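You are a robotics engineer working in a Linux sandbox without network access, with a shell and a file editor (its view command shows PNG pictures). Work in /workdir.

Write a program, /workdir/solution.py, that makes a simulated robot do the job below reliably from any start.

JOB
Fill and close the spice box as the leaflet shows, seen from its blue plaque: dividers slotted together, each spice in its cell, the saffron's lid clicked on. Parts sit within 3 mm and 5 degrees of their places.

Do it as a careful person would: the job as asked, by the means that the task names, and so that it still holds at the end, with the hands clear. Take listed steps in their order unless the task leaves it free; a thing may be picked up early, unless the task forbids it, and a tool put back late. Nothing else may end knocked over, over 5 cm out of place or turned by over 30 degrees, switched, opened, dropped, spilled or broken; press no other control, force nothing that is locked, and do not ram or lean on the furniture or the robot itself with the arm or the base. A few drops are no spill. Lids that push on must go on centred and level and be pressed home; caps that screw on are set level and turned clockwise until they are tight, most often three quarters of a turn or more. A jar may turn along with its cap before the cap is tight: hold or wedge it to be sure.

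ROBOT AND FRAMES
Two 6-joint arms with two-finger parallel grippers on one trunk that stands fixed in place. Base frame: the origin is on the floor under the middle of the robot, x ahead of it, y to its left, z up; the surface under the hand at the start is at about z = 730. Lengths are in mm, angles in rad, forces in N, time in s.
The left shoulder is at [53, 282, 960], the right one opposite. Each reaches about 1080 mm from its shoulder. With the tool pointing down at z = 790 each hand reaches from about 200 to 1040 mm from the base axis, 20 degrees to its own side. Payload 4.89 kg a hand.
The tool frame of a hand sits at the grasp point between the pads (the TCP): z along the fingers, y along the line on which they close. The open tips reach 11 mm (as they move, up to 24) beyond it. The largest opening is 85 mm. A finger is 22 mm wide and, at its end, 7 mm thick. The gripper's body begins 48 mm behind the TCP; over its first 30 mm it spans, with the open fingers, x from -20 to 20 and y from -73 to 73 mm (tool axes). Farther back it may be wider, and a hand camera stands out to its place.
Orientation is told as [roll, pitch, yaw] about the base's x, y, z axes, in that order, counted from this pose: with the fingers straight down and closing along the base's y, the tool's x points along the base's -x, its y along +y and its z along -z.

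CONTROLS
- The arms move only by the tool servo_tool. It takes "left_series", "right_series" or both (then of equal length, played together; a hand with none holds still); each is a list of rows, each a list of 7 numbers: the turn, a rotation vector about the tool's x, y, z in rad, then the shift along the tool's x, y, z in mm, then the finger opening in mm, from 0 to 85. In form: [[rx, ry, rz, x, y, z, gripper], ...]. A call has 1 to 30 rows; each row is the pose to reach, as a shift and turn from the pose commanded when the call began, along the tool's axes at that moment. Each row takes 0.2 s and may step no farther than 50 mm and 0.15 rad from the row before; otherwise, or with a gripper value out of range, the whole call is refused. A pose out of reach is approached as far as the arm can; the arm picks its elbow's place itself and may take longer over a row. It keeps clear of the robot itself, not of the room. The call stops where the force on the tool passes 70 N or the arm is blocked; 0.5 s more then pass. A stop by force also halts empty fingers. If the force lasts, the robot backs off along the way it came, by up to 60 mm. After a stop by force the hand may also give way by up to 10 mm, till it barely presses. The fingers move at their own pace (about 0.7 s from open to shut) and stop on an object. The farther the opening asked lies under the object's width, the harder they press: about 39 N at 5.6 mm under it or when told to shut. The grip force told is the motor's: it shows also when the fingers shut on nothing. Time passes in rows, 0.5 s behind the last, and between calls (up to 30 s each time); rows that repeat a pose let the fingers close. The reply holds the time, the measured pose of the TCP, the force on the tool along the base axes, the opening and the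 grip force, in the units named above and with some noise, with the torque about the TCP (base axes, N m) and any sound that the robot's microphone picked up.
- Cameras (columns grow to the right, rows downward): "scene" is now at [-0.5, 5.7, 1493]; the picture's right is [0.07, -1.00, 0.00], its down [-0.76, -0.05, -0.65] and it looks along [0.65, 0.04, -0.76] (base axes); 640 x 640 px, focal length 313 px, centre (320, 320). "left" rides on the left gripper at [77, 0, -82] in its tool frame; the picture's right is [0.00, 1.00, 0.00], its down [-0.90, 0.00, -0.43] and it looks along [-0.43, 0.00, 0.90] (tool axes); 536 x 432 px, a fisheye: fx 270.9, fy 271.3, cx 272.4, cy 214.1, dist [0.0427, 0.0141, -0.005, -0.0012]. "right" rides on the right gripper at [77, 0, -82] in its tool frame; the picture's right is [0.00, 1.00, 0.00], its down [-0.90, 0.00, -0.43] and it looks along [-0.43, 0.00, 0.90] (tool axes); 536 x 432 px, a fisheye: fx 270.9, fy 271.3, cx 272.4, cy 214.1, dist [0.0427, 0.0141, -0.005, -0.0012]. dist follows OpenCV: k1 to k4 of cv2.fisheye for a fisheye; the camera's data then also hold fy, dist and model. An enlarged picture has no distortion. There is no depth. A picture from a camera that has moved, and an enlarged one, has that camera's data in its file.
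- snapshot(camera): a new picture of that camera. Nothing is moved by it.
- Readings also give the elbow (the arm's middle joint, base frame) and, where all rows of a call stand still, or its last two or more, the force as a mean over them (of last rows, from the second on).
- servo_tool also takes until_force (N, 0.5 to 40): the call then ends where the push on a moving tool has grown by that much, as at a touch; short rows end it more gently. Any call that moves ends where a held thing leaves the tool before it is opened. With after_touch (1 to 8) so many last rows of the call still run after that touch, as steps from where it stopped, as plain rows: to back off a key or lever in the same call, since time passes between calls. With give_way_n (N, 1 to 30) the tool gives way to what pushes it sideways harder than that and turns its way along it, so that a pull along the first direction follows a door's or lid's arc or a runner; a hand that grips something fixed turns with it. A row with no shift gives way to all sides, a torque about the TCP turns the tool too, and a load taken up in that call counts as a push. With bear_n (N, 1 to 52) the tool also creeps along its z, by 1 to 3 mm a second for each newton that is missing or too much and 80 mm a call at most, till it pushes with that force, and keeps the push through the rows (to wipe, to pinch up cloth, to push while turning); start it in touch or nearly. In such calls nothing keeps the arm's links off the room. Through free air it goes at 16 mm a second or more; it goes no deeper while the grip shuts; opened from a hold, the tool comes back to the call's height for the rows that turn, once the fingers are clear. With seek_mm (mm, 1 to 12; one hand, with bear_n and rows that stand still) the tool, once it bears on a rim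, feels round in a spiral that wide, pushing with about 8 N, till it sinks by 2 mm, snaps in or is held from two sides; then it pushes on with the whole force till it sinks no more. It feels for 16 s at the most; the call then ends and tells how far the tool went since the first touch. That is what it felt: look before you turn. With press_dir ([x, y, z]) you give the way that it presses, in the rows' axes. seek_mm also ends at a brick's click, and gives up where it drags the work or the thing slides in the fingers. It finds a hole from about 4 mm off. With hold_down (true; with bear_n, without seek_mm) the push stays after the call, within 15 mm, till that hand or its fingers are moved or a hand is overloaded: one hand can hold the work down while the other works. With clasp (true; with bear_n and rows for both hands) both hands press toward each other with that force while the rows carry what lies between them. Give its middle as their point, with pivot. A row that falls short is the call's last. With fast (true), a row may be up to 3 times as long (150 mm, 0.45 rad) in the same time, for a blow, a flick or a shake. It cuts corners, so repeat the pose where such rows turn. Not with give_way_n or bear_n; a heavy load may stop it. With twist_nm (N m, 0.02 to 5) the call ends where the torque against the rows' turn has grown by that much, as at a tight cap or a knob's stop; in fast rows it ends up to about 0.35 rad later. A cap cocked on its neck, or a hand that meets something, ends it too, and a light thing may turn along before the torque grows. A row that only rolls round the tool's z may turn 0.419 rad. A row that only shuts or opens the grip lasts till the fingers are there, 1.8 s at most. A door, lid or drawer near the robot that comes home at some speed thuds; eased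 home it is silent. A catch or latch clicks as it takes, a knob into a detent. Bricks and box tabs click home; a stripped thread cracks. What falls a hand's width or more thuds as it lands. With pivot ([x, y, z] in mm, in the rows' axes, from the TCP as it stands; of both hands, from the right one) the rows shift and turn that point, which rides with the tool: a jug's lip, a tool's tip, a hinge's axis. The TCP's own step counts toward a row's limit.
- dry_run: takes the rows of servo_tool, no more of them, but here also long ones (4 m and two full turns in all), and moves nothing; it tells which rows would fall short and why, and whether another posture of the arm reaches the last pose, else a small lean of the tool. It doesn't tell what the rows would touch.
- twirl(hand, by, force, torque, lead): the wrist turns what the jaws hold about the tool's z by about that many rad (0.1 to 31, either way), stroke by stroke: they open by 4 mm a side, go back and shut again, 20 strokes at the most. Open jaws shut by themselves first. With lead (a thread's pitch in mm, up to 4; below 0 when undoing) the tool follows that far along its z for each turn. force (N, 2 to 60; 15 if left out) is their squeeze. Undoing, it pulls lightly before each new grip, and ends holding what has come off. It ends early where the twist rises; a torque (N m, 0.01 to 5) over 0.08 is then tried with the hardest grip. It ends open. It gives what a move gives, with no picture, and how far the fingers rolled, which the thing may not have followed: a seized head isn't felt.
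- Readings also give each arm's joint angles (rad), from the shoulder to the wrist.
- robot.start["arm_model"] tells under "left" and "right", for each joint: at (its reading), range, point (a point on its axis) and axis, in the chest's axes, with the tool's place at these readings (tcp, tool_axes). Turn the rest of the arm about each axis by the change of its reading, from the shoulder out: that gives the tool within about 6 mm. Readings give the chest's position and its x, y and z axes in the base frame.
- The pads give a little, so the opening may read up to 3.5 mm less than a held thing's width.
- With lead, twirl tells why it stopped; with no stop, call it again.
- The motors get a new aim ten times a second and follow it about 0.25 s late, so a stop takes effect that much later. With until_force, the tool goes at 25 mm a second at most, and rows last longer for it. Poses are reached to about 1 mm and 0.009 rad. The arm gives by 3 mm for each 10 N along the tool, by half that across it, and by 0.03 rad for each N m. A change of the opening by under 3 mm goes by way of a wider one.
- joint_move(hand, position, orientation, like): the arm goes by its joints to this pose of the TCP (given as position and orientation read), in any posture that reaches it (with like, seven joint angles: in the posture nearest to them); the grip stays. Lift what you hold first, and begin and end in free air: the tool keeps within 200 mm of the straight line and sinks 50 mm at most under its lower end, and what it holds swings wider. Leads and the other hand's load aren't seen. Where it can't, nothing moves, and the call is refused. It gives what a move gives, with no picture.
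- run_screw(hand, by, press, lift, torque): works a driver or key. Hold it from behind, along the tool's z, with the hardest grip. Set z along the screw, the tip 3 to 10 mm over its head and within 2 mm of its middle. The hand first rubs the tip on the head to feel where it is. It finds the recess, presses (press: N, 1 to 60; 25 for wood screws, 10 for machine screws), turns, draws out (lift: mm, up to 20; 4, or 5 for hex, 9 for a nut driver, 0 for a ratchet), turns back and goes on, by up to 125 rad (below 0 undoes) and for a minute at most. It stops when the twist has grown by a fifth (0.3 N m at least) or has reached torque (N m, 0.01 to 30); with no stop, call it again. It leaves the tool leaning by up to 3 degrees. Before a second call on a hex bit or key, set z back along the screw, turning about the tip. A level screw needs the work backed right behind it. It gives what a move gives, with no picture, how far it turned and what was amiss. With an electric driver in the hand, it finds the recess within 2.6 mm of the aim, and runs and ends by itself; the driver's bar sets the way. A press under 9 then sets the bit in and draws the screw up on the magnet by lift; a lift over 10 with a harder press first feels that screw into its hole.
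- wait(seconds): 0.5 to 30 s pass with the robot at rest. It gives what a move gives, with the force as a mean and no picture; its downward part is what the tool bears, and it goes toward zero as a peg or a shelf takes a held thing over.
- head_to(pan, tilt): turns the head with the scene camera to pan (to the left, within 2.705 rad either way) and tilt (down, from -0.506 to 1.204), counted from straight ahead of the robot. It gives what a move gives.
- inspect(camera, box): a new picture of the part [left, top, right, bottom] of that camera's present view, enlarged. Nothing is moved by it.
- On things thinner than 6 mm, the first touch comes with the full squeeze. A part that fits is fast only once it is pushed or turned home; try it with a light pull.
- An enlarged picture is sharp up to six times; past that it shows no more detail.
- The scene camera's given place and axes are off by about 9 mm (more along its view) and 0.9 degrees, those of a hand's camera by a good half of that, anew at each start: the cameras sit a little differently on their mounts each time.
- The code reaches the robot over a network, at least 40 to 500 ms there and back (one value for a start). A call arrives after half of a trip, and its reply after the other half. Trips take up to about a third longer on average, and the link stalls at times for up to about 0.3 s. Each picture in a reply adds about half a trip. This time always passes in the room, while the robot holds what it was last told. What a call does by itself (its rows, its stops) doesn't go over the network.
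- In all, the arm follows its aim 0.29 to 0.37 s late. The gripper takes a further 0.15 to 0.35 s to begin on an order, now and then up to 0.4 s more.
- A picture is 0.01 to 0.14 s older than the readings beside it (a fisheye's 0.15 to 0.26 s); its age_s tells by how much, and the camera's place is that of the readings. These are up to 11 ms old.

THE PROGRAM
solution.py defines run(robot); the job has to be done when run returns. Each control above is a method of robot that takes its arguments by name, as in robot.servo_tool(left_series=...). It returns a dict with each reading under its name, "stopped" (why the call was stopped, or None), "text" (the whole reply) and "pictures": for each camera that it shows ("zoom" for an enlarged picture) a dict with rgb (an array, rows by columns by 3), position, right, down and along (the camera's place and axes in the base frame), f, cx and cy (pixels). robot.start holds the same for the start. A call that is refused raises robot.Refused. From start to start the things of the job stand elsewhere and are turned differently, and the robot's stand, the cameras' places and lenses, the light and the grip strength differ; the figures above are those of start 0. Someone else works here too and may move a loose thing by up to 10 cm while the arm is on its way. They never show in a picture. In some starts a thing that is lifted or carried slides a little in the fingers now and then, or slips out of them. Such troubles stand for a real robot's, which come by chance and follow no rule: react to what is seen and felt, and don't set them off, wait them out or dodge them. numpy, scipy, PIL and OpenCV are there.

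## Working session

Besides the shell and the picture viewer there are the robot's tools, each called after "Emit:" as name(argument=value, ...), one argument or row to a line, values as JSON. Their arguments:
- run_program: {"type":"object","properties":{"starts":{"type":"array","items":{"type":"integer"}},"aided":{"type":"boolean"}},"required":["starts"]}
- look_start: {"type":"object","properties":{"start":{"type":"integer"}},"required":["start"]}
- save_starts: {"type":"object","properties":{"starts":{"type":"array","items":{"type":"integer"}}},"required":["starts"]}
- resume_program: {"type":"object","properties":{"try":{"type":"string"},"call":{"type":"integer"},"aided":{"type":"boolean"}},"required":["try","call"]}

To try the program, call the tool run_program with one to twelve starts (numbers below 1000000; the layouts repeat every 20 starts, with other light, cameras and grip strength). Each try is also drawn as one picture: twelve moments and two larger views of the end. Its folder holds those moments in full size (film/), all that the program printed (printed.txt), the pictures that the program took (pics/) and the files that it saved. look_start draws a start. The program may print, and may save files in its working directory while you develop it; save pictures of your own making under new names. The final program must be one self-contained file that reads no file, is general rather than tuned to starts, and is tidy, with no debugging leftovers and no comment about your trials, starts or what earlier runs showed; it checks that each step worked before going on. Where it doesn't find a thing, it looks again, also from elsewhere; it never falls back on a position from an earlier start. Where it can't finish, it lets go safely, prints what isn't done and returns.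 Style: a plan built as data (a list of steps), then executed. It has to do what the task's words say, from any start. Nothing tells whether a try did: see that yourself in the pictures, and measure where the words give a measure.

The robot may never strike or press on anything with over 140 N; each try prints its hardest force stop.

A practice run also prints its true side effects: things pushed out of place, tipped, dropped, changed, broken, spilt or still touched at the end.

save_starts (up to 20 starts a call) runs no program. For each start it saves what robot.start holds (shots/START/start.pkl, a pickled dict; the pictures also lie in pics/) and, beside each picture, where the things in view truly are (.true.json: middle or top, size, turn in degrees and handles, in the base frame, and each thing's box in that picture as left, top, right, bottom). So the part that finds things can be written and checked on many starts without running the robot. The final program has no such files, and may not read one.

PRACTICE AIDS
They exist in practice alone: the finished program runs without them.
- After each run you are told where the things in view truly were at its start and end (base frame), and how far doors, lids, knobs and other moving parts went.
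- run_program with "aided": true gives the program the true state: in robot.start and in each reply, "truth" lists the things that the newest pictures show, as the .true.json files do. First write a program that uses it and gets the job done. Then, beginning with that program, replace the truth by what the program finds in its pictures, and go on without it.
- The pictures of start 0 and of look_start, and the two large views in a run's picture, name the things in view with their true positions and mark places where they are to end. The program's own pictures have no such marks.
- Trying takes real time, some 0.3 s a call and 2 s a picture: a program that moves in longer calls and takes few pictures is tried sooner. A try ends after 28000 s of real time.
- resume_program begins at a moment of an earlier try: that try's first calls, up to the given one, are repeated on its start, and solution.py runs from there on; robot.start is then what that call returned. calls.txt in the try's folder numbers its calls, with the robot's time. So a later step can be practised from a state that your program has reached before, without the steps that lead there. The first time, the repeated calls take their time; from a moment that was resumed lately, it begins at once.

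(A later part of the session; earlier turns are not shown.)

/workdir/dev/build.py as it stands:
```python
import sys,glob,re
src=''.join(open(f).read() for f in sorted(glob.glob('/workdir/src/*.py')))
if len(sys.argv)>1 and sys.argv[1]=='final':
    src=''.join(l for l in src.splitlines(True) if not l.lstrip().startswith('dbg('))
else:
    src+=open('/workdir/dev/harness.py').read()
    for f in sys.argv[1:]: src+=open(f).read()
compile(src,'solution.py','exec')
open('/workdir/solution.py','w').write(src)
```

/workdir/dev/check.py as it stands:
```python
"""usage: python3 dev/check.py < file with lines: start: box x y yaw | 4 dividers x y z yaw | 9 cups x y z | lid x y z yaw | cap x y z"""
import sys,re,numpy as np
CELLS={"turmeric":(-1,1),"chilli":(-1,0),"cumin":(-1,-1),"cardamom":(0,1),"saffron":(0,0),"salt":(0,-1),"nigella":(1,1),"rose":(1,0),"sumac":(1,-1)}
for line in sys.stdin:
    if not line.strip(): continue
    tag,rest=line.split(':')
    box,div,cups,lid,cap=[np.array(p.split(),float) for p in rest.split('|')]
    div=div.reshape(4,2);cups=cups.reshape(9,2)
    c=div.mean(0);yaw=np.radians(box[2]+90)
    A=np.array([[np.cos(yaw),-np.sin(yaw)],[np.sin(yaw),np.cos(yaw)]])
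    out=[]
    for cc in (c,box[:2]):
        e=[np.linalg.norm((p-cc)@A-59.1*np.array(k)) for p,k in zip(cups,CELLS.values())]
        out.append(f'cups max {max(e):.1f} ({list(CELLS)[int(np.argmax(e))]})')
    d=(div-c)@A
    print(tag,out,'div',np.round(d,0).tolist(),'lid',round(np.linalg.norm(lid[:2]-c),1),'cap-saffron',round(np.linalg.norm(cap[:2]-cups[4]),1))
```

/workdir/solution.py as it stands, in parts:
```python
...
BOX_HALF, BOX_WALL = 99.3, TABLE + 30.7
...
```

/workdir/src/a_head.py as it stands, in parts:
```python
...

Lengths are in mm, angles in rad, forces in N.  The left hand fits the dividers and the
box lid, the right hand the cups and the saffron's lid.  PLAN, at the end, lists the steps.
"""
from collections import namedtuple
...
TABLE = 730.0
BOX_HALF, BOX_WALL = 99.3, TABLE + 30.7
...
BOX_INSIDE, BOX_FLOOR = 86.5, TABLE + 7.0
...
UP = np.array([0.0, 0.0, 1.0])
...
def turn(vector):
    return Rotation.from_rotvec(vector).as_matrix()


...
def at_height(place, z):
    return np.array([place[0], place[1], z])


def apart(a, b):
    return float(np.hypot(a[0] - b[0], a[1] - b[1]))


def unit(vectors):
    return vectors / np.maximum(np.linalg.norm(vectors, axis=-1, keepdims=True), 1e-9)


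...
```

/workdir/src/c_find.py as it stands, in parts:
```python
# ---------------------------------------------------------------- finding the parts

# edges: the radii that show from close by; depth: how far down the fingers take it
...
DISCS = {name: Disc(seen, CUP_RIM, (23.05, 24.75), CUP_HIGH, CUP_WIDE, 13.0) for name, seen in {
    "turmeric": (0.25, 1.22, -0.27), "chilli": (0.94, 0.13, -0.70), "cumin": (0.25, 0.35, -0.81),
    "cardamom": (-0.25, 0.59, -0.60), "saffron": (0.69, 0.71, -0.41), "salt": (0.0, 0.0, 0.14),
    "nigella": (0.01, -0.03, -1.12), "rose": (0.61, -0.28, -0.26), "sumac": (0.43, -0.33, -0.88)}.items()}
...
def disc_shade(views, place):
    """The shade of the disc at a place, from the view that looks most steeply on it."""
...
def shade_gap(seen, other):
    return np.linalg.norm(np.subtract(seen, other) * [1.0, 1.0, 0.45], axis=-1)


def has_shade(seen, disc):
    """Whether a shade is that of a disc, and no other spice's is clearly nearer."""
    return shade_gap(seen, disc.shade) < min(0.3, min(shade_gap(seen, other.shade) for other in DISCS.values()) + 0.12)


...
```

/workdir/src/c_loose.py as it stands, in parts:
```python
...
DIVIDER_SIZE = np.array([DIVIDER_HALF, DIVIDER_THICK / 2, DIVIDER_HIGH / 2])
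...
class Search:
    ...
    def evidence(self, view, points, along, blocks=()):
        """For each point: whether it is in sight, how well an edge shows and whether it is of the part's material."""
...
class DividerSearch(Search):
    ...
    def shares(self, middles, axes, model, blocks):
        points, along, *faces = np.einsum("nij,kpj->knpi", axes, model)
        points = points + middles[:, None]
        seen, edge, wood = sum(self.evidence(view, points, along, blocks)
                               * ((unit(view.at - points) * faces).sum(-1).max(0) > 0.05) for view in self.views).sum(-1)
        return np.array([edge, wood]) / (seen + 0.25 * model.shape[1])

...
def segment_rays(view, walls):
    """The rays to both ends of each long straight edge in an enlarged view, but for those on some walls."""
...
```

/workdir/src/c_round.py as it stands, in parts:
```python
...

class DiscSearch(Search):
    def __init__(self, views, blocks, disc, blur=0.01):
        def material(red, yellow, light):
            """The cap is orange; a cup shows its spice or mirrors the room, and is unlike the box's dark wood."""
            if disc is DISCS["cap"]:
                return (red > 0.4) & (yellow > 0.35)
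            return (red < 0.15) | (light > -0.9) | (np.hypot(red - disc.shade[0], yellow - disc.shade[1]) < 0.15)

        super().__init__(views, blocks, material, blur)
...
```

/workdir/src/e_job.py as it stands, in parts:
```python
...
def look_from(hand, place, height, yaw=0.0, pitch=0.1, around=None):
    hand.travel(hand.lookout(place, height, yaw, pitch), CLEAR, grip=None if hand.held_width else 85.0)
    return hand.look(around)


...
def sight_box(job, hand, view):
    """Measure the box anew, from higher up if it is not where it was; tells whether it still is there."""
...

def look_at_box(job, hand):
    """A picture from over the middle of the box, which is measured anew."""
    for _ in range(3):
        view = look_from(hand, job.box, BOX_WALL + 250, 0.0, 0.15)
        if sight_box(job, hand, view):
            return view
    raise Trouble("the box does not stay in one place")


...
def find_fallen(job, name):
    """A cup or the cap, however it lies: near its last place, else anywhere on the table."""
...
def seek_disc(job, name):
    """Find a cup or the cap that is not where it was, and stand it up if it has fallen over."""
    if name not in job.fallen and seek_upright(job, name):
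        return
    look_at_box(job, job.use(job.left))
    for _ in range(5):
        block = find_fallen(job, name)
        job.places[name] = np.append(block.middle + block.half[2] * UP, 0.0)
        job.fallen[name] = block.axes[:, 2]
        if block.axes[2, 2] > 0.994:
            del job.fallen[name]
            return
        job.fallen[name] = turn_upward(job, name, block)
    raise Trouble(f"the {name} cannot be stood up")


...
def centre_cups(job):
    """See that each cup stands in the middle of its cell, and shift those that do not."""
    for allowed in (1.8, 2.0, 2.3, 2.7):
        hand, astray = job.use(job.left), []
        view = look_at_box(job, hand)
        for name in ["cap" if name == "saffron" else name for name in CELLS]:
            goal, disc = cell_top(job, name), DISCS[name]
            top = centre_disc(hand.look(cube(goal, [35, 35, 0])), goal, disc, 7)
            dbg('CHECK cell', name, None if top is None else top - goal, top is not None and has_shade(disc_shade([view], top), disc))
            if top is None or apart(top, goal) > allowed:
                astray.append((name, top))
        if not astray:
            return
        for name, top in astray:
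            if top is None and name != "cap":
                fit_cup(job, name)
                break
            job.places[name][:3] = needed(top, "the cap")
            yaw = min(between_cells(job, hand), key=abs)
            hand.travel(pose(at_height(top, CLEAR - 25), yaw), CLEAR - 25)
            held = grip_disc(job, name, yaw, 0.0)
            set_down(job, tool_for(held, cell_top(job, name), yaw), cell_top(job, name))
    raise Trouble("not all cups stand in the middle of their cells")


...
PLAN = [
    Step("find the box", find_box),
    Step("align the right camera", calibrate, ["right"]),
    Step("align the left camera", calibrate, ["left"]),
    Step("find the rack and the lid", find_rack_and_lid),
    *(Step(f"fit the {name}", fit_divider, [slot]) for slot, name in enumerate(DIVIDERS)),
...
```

```bash
cd /workdir && python3 - <<'E'
p='src/c_round.py';s=open(p).read()
s=s.replace('''class DiscSearch(Search):''','''def settled(block, floor):
    """A cylinder that seems to stand or lie nearly flat on a floor does so exactly."""
    axis = block.axes[:, 2]
    for level, z in ((unit(axis * UP), floor + block.half[2]), (unit(axis * [1, 1, 0]), floor + block.half[0])):
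        if level @ axis > 0.988 and abs(z - block.middle[2]) < 8:
            return block._replace(middle=at_height(block.middle, z), axes=turn(np.cross(axis, level)) @ block.axes)
    return block


class DiscSearch(Search):''')
open(p,'w').write(s)
p='src/e_job.py';s=open(p).read()
s=s.replace('''        block = find_fallen(job, name)
''','''        block = find_fallen(job, name)
        block = settled(block, BOX_FLOOR if apart(block.middle, job.box) < BOX_HALF else TABLE)
''')
s=s.replace("if block.axes[2, 2] > 0.994:","if block.axes[2, 2] > 0.993:")
open(p,'w').write(s)
p='src/a_head.py';s=open(p).read()
s=s.replace('''Lengths are in mm, angles in rad, forces in N.  The left hand fits the dividers and the
box lid, the right hand the cups and the saffron's lid.  PLAN, at the end, lists the steps.
''','''Lengths are in mm, angles in rad, forces in N.  The left hand fits the dividers and the box's lid;
each cup, and the saffron's lid (the cap), is taken by the hand that has more room for it.
PLAN, at the end, lists the steps.  Each step checks its own result, and is tried again from a
fresh look if a part was moved, has slipped or did not go in.
''')
open(p,'w').write(s)
E
python3 dev/build.py final; awk 'length>120{print FILENAME": "FNR": "length}' src/*.py; python3 -m pyflakes solution.py 2>&1 | head; python3 - <<'E'
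import ast,re,collections
src=open('/workdir/solution.py').read();t=ast.parse(src)
defs=[n.name for n in ast.walk(t) if isinstance(n,(ast.FunctionDef,ast.ClassDef))]
for n in t.body:
    if isinstance(n,ast.Assign):
        defs+=[x.id for tg in n.targets for x in ast.walk(tg) if isinstance(x,ast.Name)]
    if isinstance(n,(ast.Import,ast.ImportFrom)): defs+=[a.asname or a.name for a in n.names]
print([d for d in set(defs) if len(re.findall(r'\b'+d+r'\b',src))<2])
for f in ast.walk(t):
    if isinstance(f,ast.FunctionDef):
        st={x.id for x in ast.walk(f) if isinstance(x,ast.Name) and isinstance(x.ctx,ast.Store)}|{a.arg for a in f.args.args}
        ld={x.id for x in ast.walk(f) if isinstance(x,ast.Name) and isinstance(x.ctx,ast.Load)}
        if st-ld-{'_','self'}: print(f.name,st-ld-{'_','self'})
print(len(src.splitlines()))
E
awk 'length>120{print FNR": "$0}' solution.py
```

```text
src/c_find.py: 215: 126
src/c_loose.py: 111: 121
src/c_loose.py: 134: 122
src/c_loose.py: 147: 124
src/c_loose.py: 162: 121
src/c_loose.py: 313: 121
src/d_hand.py: 105: 256
src/e_job.py: 811: 134
src/e_job.py: 912: 124
src/e_job.py: 917: 124
python3.13: No module named pyflakes
[]
centre_cups {'view'}
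2165
487:     return circle[:3] if abs(circle[3] - disc.radius) < 1.7 and min(shares[-2:]) > (0.55 if len(views) > 1 else 0.4) else None
664:                                * ((unit(view.at - points) * faces).sum(-1).max(0) > 0.05) for view in self.views).sum(-1)
686:         for (one, rays), (other, crossing) in combinations([(view, segment_rays(view, walls)) for view in self.views], 2):
699:         windows = uniform_filter1d(profile, 35, axis=1, mode="constant") * (np.linalg.norm(points - place, axis=-1) < reach)
714:         middles = point + np.einsum("nij,nj->ni", axes, np.repeat([(0, 1, 1), (0, -1, 1)], len(rolls), 0) * DIVIDER_SIZE)
864:             best = (rooms - 0.01 * np.linalg.norm(paths[:, 0] - at_height(divider.middle, TABLE - 200), axis=1)).argmax()
```

```bash
cd /workdir && python3 - <<'E'
def sub(p,a,b):
    s=open(p).read();assert s.count(a)==1,(p,a,s.count(a));open(p,'w').write(s.replace(a,b))
sub('src/c_find.py','''    return circle[:3] if abs(circle[3] - disc.radius) < 1.7 and min(shares[-2:]) > (0.55 if len(views) > 1 else 0.4) else None
''','''    shows = min(shares[-2:]) > (0.55 if len(views) > 1 else 0.4)
    return circle[:3] if shows and abs(circle[3] - disc.radius) < 1.7 else None
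''')
sub('src/c_find.py','''    return shade_gap(seen, disc.shade) < min(0.3, min(shade_gap(seen, other.shade) for other in DISCS.values()) + 0.12)
''','''    nearest = min(shade_gap(seen, other.shade) for other in DISCS.values())
    return shade_gap(seen, disc.shade) < min(0.3, nearest + 0.12)
''')
sub('src/c_loose.py','''        seen, edge, wood = sum(self.evidence(view, points, along, blocks)
                               * ((unit(view.at - points) * faces).sum(-1).max(0) > 0.05) for view in self.views).sum(-1)
''','''        facing = {view: (unit(view.at - points) * faces).sum(-1).max(0) > 0.05 for view in self.views}
        seen, edge, wood = sum(self.evidence(view, points, along, blocks) * facing[view] for view in self.views).sum(-1)
''')
sub('src/c_loose.py','''        for (one, rays), (other, crossing) in combinations([(view, segment_rays(view, walls)) for view in self.views], 2):
''','''        segments = [(view, segment_rays(view, walls)) for view in self.views]
        for (one, rays), (other, crossing) in combinations(segments, 2):
''')
sub('src/c_loose.py','''        windows = uniform_filter1d(profile, 35, axis=1, mode="constant") * (np.linalg.norm(points - place, axis=-1) < reach)
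''','''        within = np.linalg.norm(points - place, axis=-1) < reach
        windows = uniform_filter1d(profile, 35, axis=1, mode="constant") * within
''')
sub('src/c_loose.py','''        middles = point + np.einsum("nij,nj->ni", axes, np.repeat([(0, 1, 1), (0, -1, 1)], len(rolls), 0) * DIVIDER_SIZE)
''','''        corners = np.repeat([(0, 1, 1), (0, -1, 1)], len(rolls), 0) * DIVIDER_SIZE
        middles = point + np.einsum("nij,nj->ni", axes, corners)
''')
sub('src/c_loose.py','''            best = (rooms - 0.01 * np.linalg.norm(paths[:, 0] - at_height(divider.middle, TABLE - 200), axis=1)).argmax()
''','''            off_middle = np.linalg.norm(paths[:, 0] - at_height(divider.middle, TABLE - 200), axis=1)
            best = (rooms - 0.01 * off_middle).argmax()
''')
sub('src/e_job.py','''        view = look_at_box(job, hand)
        for name in ["cap"''','''        look_at_box(job, hand)
        for name in ["cap"''')
sub('src/e_job.py',''', top is not None and has_shade(disc_shade([view], top), disc))''',''')''')
sub('src/e_job.py','''    """A picture from over the middle of the box, which is measured anew."""
    for _ in range(3):
        view = look_from(hand, job.box, BOX_WALL + 250, 0.0, 0.15)
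        if sight_box(job, hand, view):
            return view
''','''    """Measure the box anew from over its middle."""
    for _ in range(3):
        if sight_box(job, hand, look_from(hand, job.box, BOX_WALL + 250, 0.0, 0.15)):
            return
''')
sub('src/b_view.py','''    return np.median''','''    return np.median''') if False else None
sub('src/c_find.py','''# ---------------------------------------------------------------- finding the parts
''','''# ---------------------------------------------------------------- finding the parts
''')
E
grep -n "look_at_box" src/*.py; python3 dev/build.py final; awk 'length>120{print FNR": "$0}' solution.py; grep -n -B3 -A1 '^# -----' solution.py | grep -c . ; python3 - <<'E'
import re
s=open('/workdir/solution.py').read()
for m in re.finditer(r'\n*^# -----.*',s,re.M): print(m.group(0).count('\n'),m.group(0).strip()[60:])
print(re.findall(r'\n{4,}',s))
E
cp -r src dev/src_v4
```

```text
src/e_job.py:217:def look_at_box(job, hand):
src/e_job.py:531:        look_at_box(job, hand)
src/e_job.py:669:    look_at_box(job, job.use(job.left))
src/e_job.py:806:        look_at_box(job, hand)
src/e_job.py:867:    look_at_box(job, hand)
89
2 ------ the parts
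2 ------ geometry
3 ------ pictures
3 ------ finding the parts
4 ------ finding a fallen divider
3 ------ planning to take up a fallen divider
2 ------ finding a fallen cup or cap
3 ------ planning to stand up a cup or the cap
1 ------ the hands
3 ------ knowing where things are
3 ------ moving the parts
3 ------ the dividers
3 ------ a cup or the cap that has gone astray
3 ------ the cups and the lids
3 ------ the plan
['\n\n\n\n']
```

```bash
cd /workdir && python3 - <<'E'
s=open('dev/build.py').read()
s=s.replace("src=''.join(open(f).read() for f in sorted(glob.glob('/workdir/src/*.py')))","src='\\n\\n\\n'.join(open(f).read().strip('\\n') for f in sorted(glob.glob('/workdir/src/*.py')))+'\\n'")
open('dev/build.py','w').write(s)
E
python3 dev/build.py final; python3 - <<'E'
import re
s=open('/workdir/solution.py').read()
print([m.group(0).count('\n') for m in re.finditer(r'\n*^# -----.*',s,re.M)],re.findall(r'\n{4,}',s),'dbg' in s)
E
tail -48 solution.py
```

```text
[2, 2, 3, 3, 3, 3, 3, 3, 3, 3, 3, 3, 3, 3, 3] [] False

CELLS = {  # in the leaflet's order; each cell is told from the plaque as (ahead, left)
    "sumac": (1, -1), "rose": (1, 0), "nigella": (1, 1),
    "salt": (0, -1), "saffron": (0, 0), "cardamom": (0, 1),
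    "cumin": (-1, -1), "chilli": (-1, 0), "turmeric": (-1, 1)}

ATTEMPTS = 7
Step = namedtuple("Step", "name action arguments", defaults=[()])
PLAN = [
    Step("find the box", find_box),
    Step("align the right camera", calibrate, ["right"]),
    Step("align the left camera", calibrate, ["left"]),
    Step("find the rack and the lid", find_rack_and_lid),
    *(Step(f"fit the {name}", fit_divider, [slot]) for slot, name in enumerate(DIVIDERS)),
    Step("find the spices", find_spices),
    *(Step(f"put the {name} in its cell", fit_cup, [name]) for name in CELLS),
    Step("click the saffron's lid on", fit_cap),
    Step("centre the cups", centre_cups),
    Step("close the box", close_box),
]


def carry_out(job, step):
    """Try a step until it has worked, whatever stopped it before; tells whether it has."""
    job.barred = []
    for job.attempt in range(ATTEMPTS):
        try:
            step.action(job, *step.arguments)
            return True
        except Exception as trouble:
            print(f"{step.name}: {trouble}")
        try:
            let_go(job)
        except Exception as trouble:
            print(f"  letting go: {trouble}")
    return False


def run(robot):
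    job = Job(robot)
    steps = list(PLAN)
    while steps and carry_out(job, steps[0]):
        steps.pop(0)
    try:
        park(job.busy)
    except (Trouble, robot.Refused) as trouble:
        print(f"parking: {trouble}")
    print("Not done: " + "; ".join(step.name for step in steps) if steps else "The box is filled and closed.")
```

Emit:
run_program(
  starts=[84,85,86,87,88,89,90,91,92,93],
)

```text
start 84: the program ran to its end; ended at 1226 s after 541 calls; force stops 0; side effects: none; picture: runs/030_start84/film.png
truly, at the start (base frame, mm): spice box middle [574.0, 117.0, 748.0], turned -91.0 degrees; dark divider middle [444.0, 338.0, 750.0], turned -59.0 degrees; dark divider middle [470.0, 354.0, 750.0], turned -59.0 degrees; pale divider middle [496.0, 369.0, 750.0], turned -59.0 degrees; pale divider middle [521.0, 384.0, 750.0], turned -59.0 degrees; turmeric cup middle [612.0, -132.0, 753.0], turned -12.0 degrees; chilli cup middle [524.0, -45.0, 753.0], turned -28.0 degrees; cumin cup middle [337.0, -174.0, 753.0], turned -179.0 degrees; cardamom cup middle [270.0, 44.0, 753.0], turned -76.0 degrees; saffron cup middle [724.0, -224.0, 753.0], turned 84.0 degrees; salt cup middle [640.0, -46.0, 753.0], turned -94.0 degrees; nigella cup middle [513.0, -152.0, 753.0], turned -109.0 degrees; rose petal cup middle [422.0, 76.0, 753.0], turned 60.0 degrees; sumac cup middle [529.0, -256.0, 753.0], turned -43.0 degrees; spice box lid middle [821.0, 360.0, 761.0], turned 98.0 degrees; saffron cup lid middle [728.0, 48.0, 736.0], turned 95.0 degrees
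truly, at the end (base frame, mm): spice box middle [574.0, 117.0, 748.0], turned -91.0 degrees; dark divider middle [604.0, 116.0, 752.0], turned 89.0 degrees; dark divider middle [545.0, 117.0, 752.0], turned 89.0 degrees; pale divider middle [575.0, 146.0, 752.0], turned -1.0 degrees; pale divider middle [573.0, 87.0, 752.0], turned -1.0 degrees; turmeric cup middle [516.0, 177.0, 760.0], turned 26.0 degrees; chilli cup middle [515.0, 118.0, 760.0], turned -13.0 degrees; cumin cup middle [513.0, 58.0, 760.0], turned -135.0 degrees; cardamom cup middle [575.0, 175.0, 760.0], turned -33.0 degrees; saffron cup middle [574.0, 118.0, 760.0], turned 128.0 degrees; salt cup middle [573.0, 58.0, 760.0], turned -105.0 degrees; nigella cup middle [634.0, 174.0, 760.0], turned -65.0 degrees; rose petal cup middle [633.0, 115.0, 760.0], turned 103.0 degrees; sumac cup middle [632.0, 55.0, 760.0], turned 1.0 degrees; spice box lid middle [574.0, 116.0, 791.0], turned 89.0 degrees; saffron cup lid middle [574.0, 118.0, 780.0], turned 139.0 degrees
put the turmeric in its cell: the turmeric is not where it should be
The box is filled and closed.

start 85: the program ran to its end; ended at 1044 s after 544 calls; force stops 0; side effects: none; picture: runs/030_start85/film.png
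truly, at the start (base frame, mm): spice box middle [590.0, 115.0, 748.0], turned -94.0 degrees; dark divider middle [591.0, 365.0, 750.0], turned -75.0 degrees; dark divider middle [620.0, 373.0, 750.0], turned -75.0 degrees; pale divider middle [649.0, 380.0, 750.0], turned -75.0 degrees; pale divider middle [678.0, 388.0, 750.0], turned -75.0 degrees; turmeric cup middle [495.0, -160.0, 753.0], turned 11.0 degrees; chilli cup middle [764.0, -149.0, 753.0], turned -95.0 degrees; cumin cup middle [780.0, 54.0, 753.0], turned 134.0 degrees; cardamom cup middle [571.0, -146.0, 753.0], turned -180.0 degrees; saffron cup middle [974.0, -238.0, 753.0], turned 82.0 degrees; salt cup middle [516.0, -70.0, 753.0], turned 88.0 degrees; nigella cup middle [659.0, -251.0, 753.0], turned -129.0 degrees; rose petal cup middle [760.0, -60.0, 753.0], turned -82.0 degrees; sumac cup middle [836.0, -211.0, 753.0], turned 169.0 degrees; spice box lid middle [946.0, 397.0, 761.0], turned 160.0 degrees; saffron cup lid middle [754.0, 145.0, 736.0], turned -87.0 degrees
truly, at the end (base frame, mm): spice box middle [589.0, 114.0, 748.0], turned -93.0 degrees; dark divider middle [619.0, 112.0, 752.0], turned 87.0 degrees; dark divider middle [560.0, 116.0, 752.0], turned 87.0 degrees; pale divider middle [591.0, 143.0, 752.0], turned -3.0 degrees; pale divider middle [587.0, 84.0, 752.0], turned -3.0 degrees; turmeric cup middle [533.0, 176.0, 760.0], turned 53.0 degrees; chilli cup middle [529.0, 117.0, 760.0], turned -54.0 degrees; cumin cup middle [528.0, 59.0, 760.0], turned 92.0 degrees; cardamom cup middle [593.0, 173.0, 760.0], turned -138.0 degrees; saffron cup middle [589.0, 115.0, 760.0], turned 122.0 degrees; salt cup middle [586.0, 55.0, 760.0], turned 129.0 degrees; nigella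 cup middle [651.0, 169.0, 760.0], turned -87.0 degrees; rose petal cup middle [648.0, 110.0, 760.0], turned -113.0 degrees; sumac cup middle [645.0, 51.0, 760.0], turned -150.0 degrees; spice box lid middle [589.0, 113.0, 791.0], turned 177.0 degrees; saffron cup lid middle [589.0, 115.0, 780.0], turned -45.0 degrees
The box is filled and closed.

start 86: the program ran to its end; ended at 1045 s after 541 calls; force stops 0; side effects: none; picture: runs/030_start86/film.png
truly, at the start (base frame, mm): spice box middle [431.0, 189.0, 748.0], turned 3.0 degrees; dark divider middle [457.0, 423.0, 750.0], turned -73.0 degrees; dark divider middle [485.0, 432.0, 750.0], turned -73.0 degrees; pale divider middle [514.0, 441.0, 750.0], turned -73.0 degrees; pale divider middle [543.0, 449.0, 750.0], turned -73.0 degrees; turmeric cup middle [545.0, 15.0, 753.0], turned 145.0 degrees; chilli cup middle [446.0, 13.0, 753.0], turned 93.0 degrees; cumin cup middle [735.0, -137.0, 753.0], turned 9.0 degrees; cardamom cup middle [711.0, 250.0, 753.0], turned -5.0 degrees; saffron cup middle [784.0, -227.0, 753.0], turned 41.0 degrees; salt cup middle [635.0, 47.0, 753.0], turned 55.0 degrees; nigella cup middle [637.0, 154.0, 753.0], turned -71.0 degrees; rose petal cup middle [724.0, 124.0, 753.0], turned -9.0 degrees; sumac cup middle [491.0, -172.0, 753.0], turned -42.0 degrees; spice box lid middle [822.0, 437.0, 761.0], turned -130.0 degrees; saffron cup lid middle [740.0, 35.0, 736.0], turned 149.0 degrees
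truly, at the end (base frame, mm): spice box middle [431.0, 189.0, 748.0], turned 3.0 degrees; dark divider middle [429.0, 219.0, 752.0], turned 3.0 degrees; dark divider middle [432.0, 160.0, 752.0], turned 3.0 degrees; pale divider middle [402.0, 188.0, 752.0], turned -87.0 degrees; pale divider middle [460.0, 191.0, 752.0], turned -87.0 degrees; turmeric cup middle [374.0, 127.0, 760.0], turned 103.0 degrees; chilli cup middle [432.0, 131.0, 760.0], turned 51.0 degrees; cumin cup middle [492.0, 134.0, 760.0], turned -32.0 degrees; cardamom cup middle [370.0, 187.0, 760.0], turned -47.0 degrees; saffron cup middle [431.0, 188.0, 760.0], turned 88.0 degrees; salt cup middle [489.0, 192.0, 760.0], turned 103.0 degrees; nigella cup middle [368.0, 245.0, 760.0], turned -23.0 degrees; rose petal cup middle [427.0, 247.0, 760.0], turned 74.0 degrees; sumac cup middle [487.0, 251.0, 760.0], turned 6.0 degrees; spice box lid middle [431.0, 190.0, 791.0], turned -87.0 degrees; saffron cup lid middle [431.0, 188.0, 780.0], turned 106.0 degrees
put the sumac in its cell: the sumac is not where it should be
The box is filled and closed.

start 87: the program ran to its end; ended at 1167 s after 614 calls; force stops 0; side effects: none; picture: runs/030_start87/film.png
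truly, at the start (base frame, mm): spice box middle [666.0, 37.0, 748.0], turned -89.0 degrees; dark divider middle [507.0, 251.0, 750.0], turned -83.0 degrees; dark divider middle [537.0, 254.0, 750.0], turned -83.0 degrees; pale divider middle [567.0, 258.0, 750.0], turned -83.0 degrees; pale divider middle [596.0, 261.0, 750.0], turned -83.0 degrees; turmeric cup middle [601.0, -250.0, 753.0], turned 38.0 degrees; chilli cup middle [579.0, -134.0, 753.0], turned 43.0 degrees; cumin cup middle [781.0, -368.0, 753.0], turned -85.0 degrees; cardamom cup middle [453.0, -336.0, 753.0], turned 71.0 degrees; saffron cup middle [801.0, -188.0, 753.0], turned 96.0 degrees; salt cup middle [488.0, 57.0, 753.0], turned -115.0 degrees; nigella cup middle [686.0, -342.0, 753.0], turned 25.0 degrees; rose petal cup middle [684.0, -118.0, 753.0], turned 134.0 degrees; sumac cup middle [705.0, -227.0, 753.0], turned 65.0 degrees; spice box lid middle [882.0, 284.0, 761.0], turned 159.0 degrees; saffron cup lid middle [826.0, 57.0, 736.0], turned 62.0 degrees
truly, at the end (base frame, mm): spice box middle [664.0, 39.0, 748.0], turned -88.0 degrees; dark divider middle [694.0, 40.0, 752.0], turned -88.0 degrees; dark divider middle [635.0, 39.0, 752.0], turned -89.0 degrees; pale divider middle [664.0, 69.0, 752.0], turned 2.0 degrees; pale divider middle [665.0, 11.0, 752.0], turned 2.0 degrees; turmeric cup middle [603.0, 97.0, 760.0], turned -5.0 degrees; chilli cup middle [604.0, 38.0, 760.0], turned 0.0 degrees; cumin cup middle [607.0, -21.0, 760.0], turned -128.0 degrees; cardamom cup middle [662.0, 99.0, 760.0], turned 28.0 degrees; saffron cup middle [663.0, 40.0, 760.0], turned 52.0 degrees; salt cup middle [665.0, -20.0, 760.0], turned -158.0 degrees; nigella cup middle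 [721.0, 100.0, 760.0], turned -19.0 degrees; rose petal cup middle [724.0, 42.0, 760.0], turned 131.0 degrees; sumac cup middle [724.0, -17.0, 760.0], turned 37.0 degrees; spice box lid middle [665.0, 40.0, 791.0], turned -179.0 degrees; saffron cup lid middle [663.0, 40.0, 780.0], turned 15.0 degrees
put the sumac in its cell: the sumac is not where it should be
click the saffron's lid on: it has not clicked on
The box is filled and closed.

start 88: the program ran to its end; ended at 1311 s after 622 calls; force stops 0; side effects: none; picture: runs/030_start88/film.png
truly, at the start (base frame, mm): spice box middle [719.0, 120.0, 748.0], turned -90.0 degrees; dark divider middle [494.0, 386.0, 750.0], turned -127.0 degrees; dark divider middle [518.0, 368.0, 750.0], turned -127.0 degrees; pale divider middle [542.0, 350.0, 750.0], turned -127.0 degrees; pale divider middle [566.0, 332.0, 750.0], turned -127.0 degrees; turmeric cup middle [768.0, -185.0, 753.0], turned 133.0 degrees; chilli cup middle [529.0, 88.0, 753.0], turned -80.0 degrees; cumin cup middle [429.0, -169.0, 753.0], turned -31.0 degrees; cardamom cup middle [861.0, 135.0, 753.0], turned 174.0 degrees; saffron cup middle [876.0, -243.0, 753.0], turned -116.0 degrees; salt cup middle [674.0, -179.0, 753.0], turned -121.0 degrees; nigella cup middle [456.0, -58.0, 753.0], turned 0.0 degrees; rose petal cup middle [601.0, -58.0, 753.0], turned 119.0 degrees; sumac cup middle [844.0, -79.0, 753.0], turned 131.0 degrees; spice box lid middle [870.0, 363.0, 761.0], turned -80.0 degrees; saffron cup lid middle [871.0, 30.0, 736.0], turned 93.0 degrees
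truly, at the end (base frame, mm): spice box middle [719.0, 121.0, 748.0], turned -90.0 degrees; dark divider middle [750.0, 121.0, 752.0], turned 90.0 degrees; dark divider middle [690.0, 122.0, 752.0], turned 90.0 degrees; pale divider middle [720.0, 151.0, 752.0], turned 180.0 degrees; pale divider middle [720.0, 92.0, 752.0], turned 180.0 degrees; turmeric cup middle [661.0, 181.0, 760.0], turned 178.0 degrees; chilli cup middle [660.0, 120.0, 760.0], turned -35.0 degrees; cumin cup middle [659.0, 61.0, 760.0], turned 13.0 degrees; cardamom cup middle [719.0, 179.0, 760.0], turned 146.0 degrees; saffron cup middle [720.0, 121.0, 760.0], turned -71.0 degrees; salt cup middle [719.0, 62.0, 760.0], turned -77.0 degrees; nigella cup middle [778.0, 179.0, 760.0], turned 45.0 degrees; rose petal cup middle [778.0, 120.0, 760.0], turned 164.0 degrees; sumac cup middle [778.0, 62.0, 760.0], turned 176.0 degrees; spice box lid middle [719.0, 120.0, 791.0], turned -90.0 degrees; saffron cup lid middle [720.0, 121.0, 780.0], turned 138.0 degrees
put the chilli in its cell: the part slipped out of the fingers
The box is filled and closed.

start 89: the program ran to its end; ended at 1146 s after 631 calls; force stops 0; side effects: none; picture: runs/030_start89/film.png
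truly, at the start (base frame, mm): spice box middle [589.0, 59.0, 748.0], turned 6.0 degrees; dark divider middle [466.0, 305.0, 750.0], turned -88.0 degrees; dark divider middle [496.0, 306.0, 750.0], turned -88.0 degrees; pale divider middle [526.0, 307.0, 750.0], turned -88.0 degrees; pale divider middle [556.0, 309.0, 750.0], turned -88.0 degrees; turmeric cup middle [774.0, -225.0, 753.0], turned 120.0 degrees; chilli cup middle [579.0, -313.0, 753.0], turned -105.0 degrees; cumin cup middle [421.0, -114.0, 753.0], turned 164.0 degrees; cardamom cup middle [433.0, -26.0, 753.0], turned -102.0 degrees; saffron cup middle [755.0, -44.0, 753.0], turned 22.0 degrees; salt cup middle [557.0, -153.0, 753.0], turned -111.0 degrees; nigella cup middle [679.0, -258.0, 753.0], turned 89.0 degrees; rose petal cup middle [668.0, -113.0, 753.0], turned -138.0 degrees; sumac cup middle [338.0, -108.0, 753.0], turned 39.0 degrees; spice box lid middle [822.0, 336.0, 761.0], turned 89.0 degrees; saffron cup lid middle [758.0, 177.0, 736.0], turned 89.0 degrees
truly, at the end (base frame, mm): spice box middle [586.0, 61.0, 748.0], turned 6.0 degrees; dark divider middle [583.0, 91.0, 752.0], turned 6.0 degrees; dark divider middle [589.0, 32.0, 752.0], turned 6.0 degrees; pale divider middle [556.0, 59.0, 752.0], turned -84.0 degrees; pale divider middle [616.0, 65.0, 752.0], turned -84.0 degrees; turmeric cup middle [532.0, -3.0, 760.0], turned 81.0 degrees; chilli cup middle [592.0, 3.0, 760.0], turned -144.0 degrees; cumin cup middle [650.0, 9.0, 760.0], turned 126.0 degrees; cardamom cup middle [526.0, 54.0, 760.0], turned -63.0 degrees; saffron cup middle [586.0, 61.0, 760.0], turned -19.0 degrees; salt cup middle [645.0, 68.0, 760.0], turned -150.0 degrees; nigella cup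 middle [522.0, 115.0, 760.0], turned 49.0 degrees; rose petal cup middle [580.0, 120.0, 760.0], turned -178.0 degrees; sumac cup middle [639.0, 127.0, 760.0], turned 0.0 degrees; spice box lid middle [587.0, 61.0, 791.0], turned 96.0 degrees; saffron cup lid middle [586.0, 61.0, 780.0], turned 87.0 degrees
fit the far dark divider: the part slipped out of the fingers
fit the far dark divider: the part slipped out of the fingers
The box is filled and closed.

start 90: the program ran to its end; ended at 1006 s after 509 calls; force stops 0; side effects: none; picture: runs/030_start90/film.png
truly, at the start (base frame, mm): spice box middle [518.0, 79.0, 748.0], turned -52.0 degrees; dark divider middle [568.0, 350.0, 750.0], turned -102.0 degrees; dark divider middle [597.0, 344.0, 750.0], turned -102.0 degrees; pale divider middle [627.0, 338.0, 750.0], turned -102.0 degrees; pale divider middle [656.0, 331.0, 750.0], turned -102.0 degrees; turmeric cup middle [529.0, -157.0, 753.0], turned -163.0 degrees; chilli cup middle [417.0, -200.0, 753.0], turned -25.0 degrees; cumin cup middle [744.0, -204.0, 753.0], turned -153.0 degrees; cardamom cup middle [615.0, -231.0, 753.0], turned -8.0 degrees; saffron cup middle [867.0, -322.0, 753.0], turned 163.0 degrees; salt cup middle [659.0, -144.0, 753.0], turned 151.0 degrees; nigella cup middle [512.0, -241.0, 753.0], turned 13.0 degrees; rose petal cup middle [759.0, -100.0, 753.0], turned 96.0 degrees; sumac cup middle [777.0, -302.0, 753.0], turned -24.0 degrees; spice box lid middle [850.0, 335.0, 761.0], turned -98.0 degrees; saffron cup lid middle [717.0, 24.0, 736.0], turned -54.0 degrees
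truly, at the end (base frame, mm): spice box middle [516.0, 80.0, 748.0], turned -53.0 degrees; dark divider middle [540.0, 98.0, 752.0], turned 127.0 degrees; dark divider middle [493.0, 62.0, 752.0], turned 127.0 degrees; pale divider middle [498.0, 104.0, 752.0], turned -142.0 degrees; pale divider middle [534.0, 57.0, 752.0], turned -143.0 degrees; turmeric cup middle [433.0, 91.0, 760.0], turned -171.0 degrees; chilli cup middle [468.0, 45.0, 760.0], turned -33.0 degrees; cumin cup middle [504.0, -3.0, 760.0], turned -160.0 degrees; cardamom cup middle [479.0, 127.0, 760.0], turned -15.0 degrees; saffron cup middle [515.0, 80.0, 760.0], turned 156.0 degrees; salt cup middle [551.0, 32.0, 760.0], turned 144.0 degrees; nigella cup middle [526.0, 163.0, 760.0], turned -12.0 degrees; rose petal cup middle [562.0, 117.0, 760.0], turned 89.0 degrees; sumac cup middle [599.0, 69.0, 760.0], turned -32.0 degrees; spice box lid middle [517.0, 79.0, 791.0], turned -53.0 degrees; saffron cup lid middle [515.0, 80.0, 780.0], turned -64.0 degrees
The box is filled and closed.

start 91: the program ran to its end; ended at 1012 s after 517 calls; force stops 0; side effects: none; picture: runs/030_start91/film.png
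truly, at the start (base frame, mm): spice box middle [608.0, 84.0, 748.0], turned -102.0 degrees; dark divider middle [513.0, 338.0, 750.0], turned -109.0 degrees; dark divider middle [542.0, 329.0, 750.0], turned -109.0 degrees; pale divider middle [570.0, 319.0, 750.0], turned -109.0 degrees; pale divider middle [598.0, 310.0, 750.0], turned -109.0 degrees; turmeric cup middle [566.0, -253.0, 753.0], turned 49.0 degrees; chilli cup middle [476.0, -259.0, 753.0], turned 60.0 degrees; cumin cup middle [650.0, -168.0, 753.0], turned -14.0 degrees; cardamom cup middle [362.0, -211.0, 753.0], turned 45.0 degrees; saffron cup middle [681.0, -90.0, 753.0], turned 177.0 degrees; salt cup middle [501.0, -163.0, 753.0], turned 165.0 degrees; nigella cup middle [405.0, -112.0, 753.0], turned -8.0 degrees; rose petal cup middle [347.0, 83.0, 753.0], turned 121.0 degrees; sumac cup middle [427.0, 56.0, 753.0], turned 89.0 degrees; spice box lid middle [776.0, 350.0, 761.0], turned -98.0 degrees; saffron cup lid middle [576.0, -129.0, 736.0], turned -88.0 degrees
truly, at the end (base frame, mm): spice box middle [608.0, 83.0, 748.0], turned -103.0 degrees; dark divider middle [637.0, 77.0, 752.0], turned -103.0 degrees; dark divider middle [580.0, 89.0, 752.0], turned -103.0 degrees; pale divider middle [615.0, 112.0, 752.0], turned 167.0 degrees; pale divider middle [602.0, 54.0, 752.0], turned 167.0 degrees; turmeric cup middle [564.0, 154.0, 760.0], turned 81.0 degrees; chilli cup middle [551.0, 95.0, 760.0], turned 92.0 degrees; cumin cup middle [537.0, 38.0, 760.0], turned 18.0 degrees; cardamom cup middle [621.0, 140.0, 760.0], turned 77.0 degrees; saffron cup middle [607.0, 82.0, 760.0], turned 169.0 degrees; salt cup middle [594.0, 25.0, 760.0], turned -163.0 degrees; nigella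 cup middle [678.0, 126.0, 760.0], turned 23.0 degrees; rose petal cup middle [665.0, 69.0, 760.0], turned 153.0 degrees; sumac cup middle [652.0, 11.0, 760.0], turned 121.0 degrees; spice box lid middle [608.0, 83.0, 791.0], turned -103.0 degrees; saffron cup lid middle [607.0, 82.0, 780.0], turned -56.0 degrees
The box is filled and closed.

start 92: the program ran to its end; ended at 1061 s after 531 calls; force stops 0; side effects: none; picture: runs/030_start92/film.png
truly, at the start (base frame, mm): spice box middle [710.0, 137.0, 748.0], turned -101.0 degrees; dark divider middle [506.0, 379.0, 750.0], turned -80.0 degrees; dark divider middle [535.0, 384.0, 750.0], turned -80.0 degrees; pale divider middle [565.0, 390.0, 750.0], turned -80.0 degrees; pale divider middle [595.0, 395.0, 750.0], turned -80.0 degrees; turmeric cup middle [419.0, 34.0, 753.0], turned -82.0 degrees; chilli cup middle [726.0, -156.0, 753.0], turned 153.0 degrees; cumin cup middle [409.0, -175.0, 753.0], turned 50.0 degrees; cardamom cup middle [501.0, 6.0, 753.0], turned -79.0 degrees; saffron cup middle [718.0, -237.0, 753.0], turned 175.0 degrees; salt cup middle [488.0, 232.0, 753.0], turned -163.0 degrees; nigella cup middle [520.0, 135.0, 753.0], turned -169.0 degrees; rose petal cup middle [663.0, -65.0, 753.0], turned -5.0 degrees; sumac cup middle [565.0, -83.0, 753.0], turned -94.0 degrees; spice box lid middle [800.0, 404.0, 761.0], turned -88.0 degrees; saffron cup lid middle [799.0, -53.0, 736.0], turned -142.0 degrees
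truly, at the end (base frame, mm): spice box middle [708.0, 138.0, 748.0], turned -101.0 degrees; dark divider middle [738.0, 132.0, 752.0], turned 80.0 degrees; dark divider middle [680.0, 143.0, 752.0], turned 80.0 degrees; pale divider middle [714.0, 167.0, 752.0], turned -11.0 degrees; pale divider middle [703.0, 109.0, 752.0], turned -10.0 degrees; turmeric cup middle [660.0, 206.0, 760.0], turned -47.0 degrees; chilli cup middle [650.0, 148.0, 760.0], turned -172.0 degrees; cumin cup middle [640.0, 91.0, 760.0], turned 84.0 degrees; cardamom cup middle [719.0, 195.0, 760.0], turned -45.0 degrees; saffron cup middle [709.0, 138.0, 760.0], turned -179.0 degrees; salt cup middle [697.0, 79.0, 760.0], turned -140.0 degrees; nigella cup middle [777.0, 185.0, 760.0], turned -134.0 degrees; rose petal cup middle [767.0, 127.0, 760.0], turned 29.0 degrees; sumac cup middle [756.0, 68.0, 760.0], turned -59.0 degrees; spice box lid middle [708.0, 138.0, 791.0], turned -101.0 degrees; saffron cup lid middle [709.0, 138.0, 780.0], turned 174.0 degrees
The box is filled and closed.

start 93: the program ran to its end; ended at 1180 s after 566 calls; force stops 0; side effects: none; picture: runs/030_start93/film.png
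truly, at the start (base frame, mm): spice box middle [733.0, 181.0, 748.0], turned -97.0 degrees; dark divider middle [653.0, 446.0, 750.0], turned -55.0 degrees; dark divider middle [678.0, 464.0, 750.0], turned -55.0 degrees; pale divider middle [702.0, 481.0, 750.0], turned -55.0 degrees; pale divider middle [727.0, 499.0, 750.0], turned -55.0 degrees; turmeric cup middle [807.0, -133.0, 753.0], turned -61.0 degrees; chilli cup middle [666.0, -152.0, 753.0], turned -98.0 degrees; cumin cup middle [675.0, -21.0, 753.0], turned -92.0 degrees; cardamom cup middle [508.0, 79.0, 753.0], turned -149.0 degrees; saffron cup middle [485.0, -205.0, 753.0], turned 15.0 degrees; salt cup middle [530.0, 198.0, 753.0], turned 25.0 degrees; nigella cup middle [600.0, -7.0, 753.0], turned -107.0 degrees; rose petal cup middle [417.0, 96.0, 753.0], turned 16.0 degrees; sumac cup middle [565.0, -102.0, 753.0], turned 33.0 degrees; spice box lid middle [909.0, 424.0, 761.0], turned -93.0 degrees; saffron cup lid middle [841.0, -11.0, 736.0], turned 33.0 degrees
truly, at the end (base frame, mm): spice box middle [734.0, 180.0, 748.0], turned -96.0 degrees; dark divider middle [764.0, 177.0, 752.0], turned 84.0 degrees; dark divider middle [705.0, 183.0, 752.0], turned 84.0 degrees; pale divider middle [738.0, 209.0, 752.0], turned -6.0 degrees; pale divider middle [731.0, 151.0, 752.0], turned -6.0 degrees; turmeric cup middle [681.0, 244.0, 760.0], turned -21.0 degrees; chilli cup middle [674.0, 187.0, 760.0], turned -62.0 degrees; cumin cup middle [670.0, 127.0, 760.0], turned -57.0 degrees; cardamom cup middle [739.0, 238.0, 760.0], turned -109.0 degrees; saffron cup middle [735.0, 179.0, 760.0], turned 54.0 degrees; salt cup middle [728.0, 121.0, 760.0], turned 65.0 degrees; nigella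 cup middle [799.0, 231.0, 760.0], turned -68.0 degrees; rose petal cup middle [793.0, 174.0, 760.0], turned 43.0 degrees; sumac cup middle [785.0, 113.0, 760.0], turned 73.0 degrees; spice box lid middle [735.0, 180.0, 791.0], turned -96.0 degrees; saffron cup lid middle [735.0, 179.0, 780.0], turned 72.0 degrees
put the rose in its cell: the part slipped out of the fingers
The box is filled and closed.
```

```bash
cd /workdir && cp solution.py dev/final_v4.py && python3 dev/check.py <<'E'
84: 574 117 -91 | 604 116 545 117 575 146 573 87 | 516 177 515 118 513 58 575 175 574 118 573 58 634 174 633 115 632 55 | 574 116 | 574 118
85: 589 114 -93 | 619 112 560 116 591 143 587 84 | 533 176 529 117 528 59 593 173 589 115 586 55 651 169 648 110 645 51 | 589 113 | 589 115
86: 431 189 3 | 429 219 432 160 402 188 460 191 | 374 127 432 131 492 134 370 187 431 188 489 192 368 245 427 247 487 251 | 431 190 | 431 188
87: 664 39 -88 | 694 40 635 39 664 69 665 11 | 603 97 604 38 607 -21 662 99 663 40 665 -20 721 100 724 42 724 -17 | 665 40 | 663 40
88: 719 121 -90 | 750 121 690 122 720 151 720 92 | 661 181 660 120 659 61 719 179 720 121 719 62 778 179 778 120 778 62 | 719 120 | 720 121
89: 586 61 6 | 583 91 589 32 556 59 616 65 | 532 -3 592 3 650 9 526 54 586 61 645 68 522 115 580 120 639 127 | 587 61 | 586 61
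90: 516 80 -53 | 540 98 493 62 498 104 534 57 | 433 91 468 45 504 -3 479 127 515 80 551 32 526 163 562 117 599 69 | 517 79 | 515 80
91: 608 83 -103 | 637 77 580 89 615 112 602 54 | 564 154 551 95 537 38 621 140 607 82 594 25 678 126 665 69 652 11 | 608 83 | 607 82
92: 708 138 -101 | 738 132 680 143 714 167 703 109 | 660 206 650 148 640 91 719 195 709 138 697 79 777 185 767 127 756 68 | 708 138 | 709 138
93: 734 180 -96 | 764 177 705 183 738 209 731 151 | 681 244 674 187 670 127 739 238 735 179 728 121 799 231 793 174 785 113 | 735 180 | 735 179
E
ls runs/030_start87 runs/030_start87/film 2>/dev/null | head -30
```

```text
84 ['cups max 1.5 (saffron)', 'cups max 1.9 (sumac)'] div [[30.0, 0.0], [-29.0, -0.0], [0.0, 30.0], [-1.0, -30.0]] lid 0.6 cap-saffron 0.0
85 ['cups max 1.5 (cumin)', 'cups max 1.4 (cumin)'] div [[30.0, -0.0], [-29.0, 1.0], [0.0, 29.0], [-1.0, -30.0]] lid 0.8 cap-saffron 0.0
86 ['cups max 1.9 (chilli)', 'cups max 2.3 (chilli)'] div [[30.0, 0.0], [-30.0, 0.0], [0.0, 29.0], [-0.0, -29.0]] lid 0.6 cap-saffron 0.0
87 ['cups max 1.7 (salt)', 'cups max 1.5 (sumac)'] div [[29.0, -1.0], [-30.0, 0.0], [1.0, 29.0], [-1.0, -29.0]] lid 0.6 cap-saffron 0.0
88 ['cups max 2.4 (cumin)', 'cups max 1.4 (turmeric)'] div [[30.0, -0.0], [-30.0, 0.0], [0.0, 30.0], [0.0, -30.0]] lid 1.8 cap-saffron 0.0
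89 ['cups max 2.0 (cardamom)', 'cups max 1.7 (turmeric)'] div [[29.0, -0.0], [-30.0, 0.0], [0.0, 30.0], [0.0, -30.0]] lid 1.2 cap-saffron 0.0
90 ['cups max 1.9 (nigella)', 'cups max 1.9 (rose)'] div [[30.0, -0.0], [-30.0, -1.0], [-0.0, 30.0], [0.0, -29.0]] lid 1.5 cap-saffron 0.0
91 ['cups max 1.9 (nigella)', 'cups max 1.6 (nigella)'] div [[29.0, 1.0], [-29.0, -1.0], [-0.0, 30.0], [0.0, -30.0]] lid 0.5 cap-saffron 0.0
92 ['cups max 2.3 (turmeric)', 'cups max 1.8 (turmeric)'] div [[30.0, -0.0], [-29.0, -0.0], [-0.0, 30.0], [-0.0, -29.0]] lid 0.8 cap-saffron 0.0
93 ['cups max 2.9 (sumac)', 'cups max 2.6 (sumac)'] div [[30.0, 0.0], [-30.0, -0.0], [0.0, 29.0], [-0.0, -29.0]] lid 0.5 cap-saffron 0.0
runs/030_start87:
calls.txt
film
film.png
pics
printed.txt
solution.py

runs/030_start87/film:
00_0s.png
01_40s.png
02_79s.png
03_133s.png
04_193s.png
05_272s.png
06_385s.png
07_532s.png
08_696s.png
09_864s.png
10_1011s.png
11_1167s.png
```

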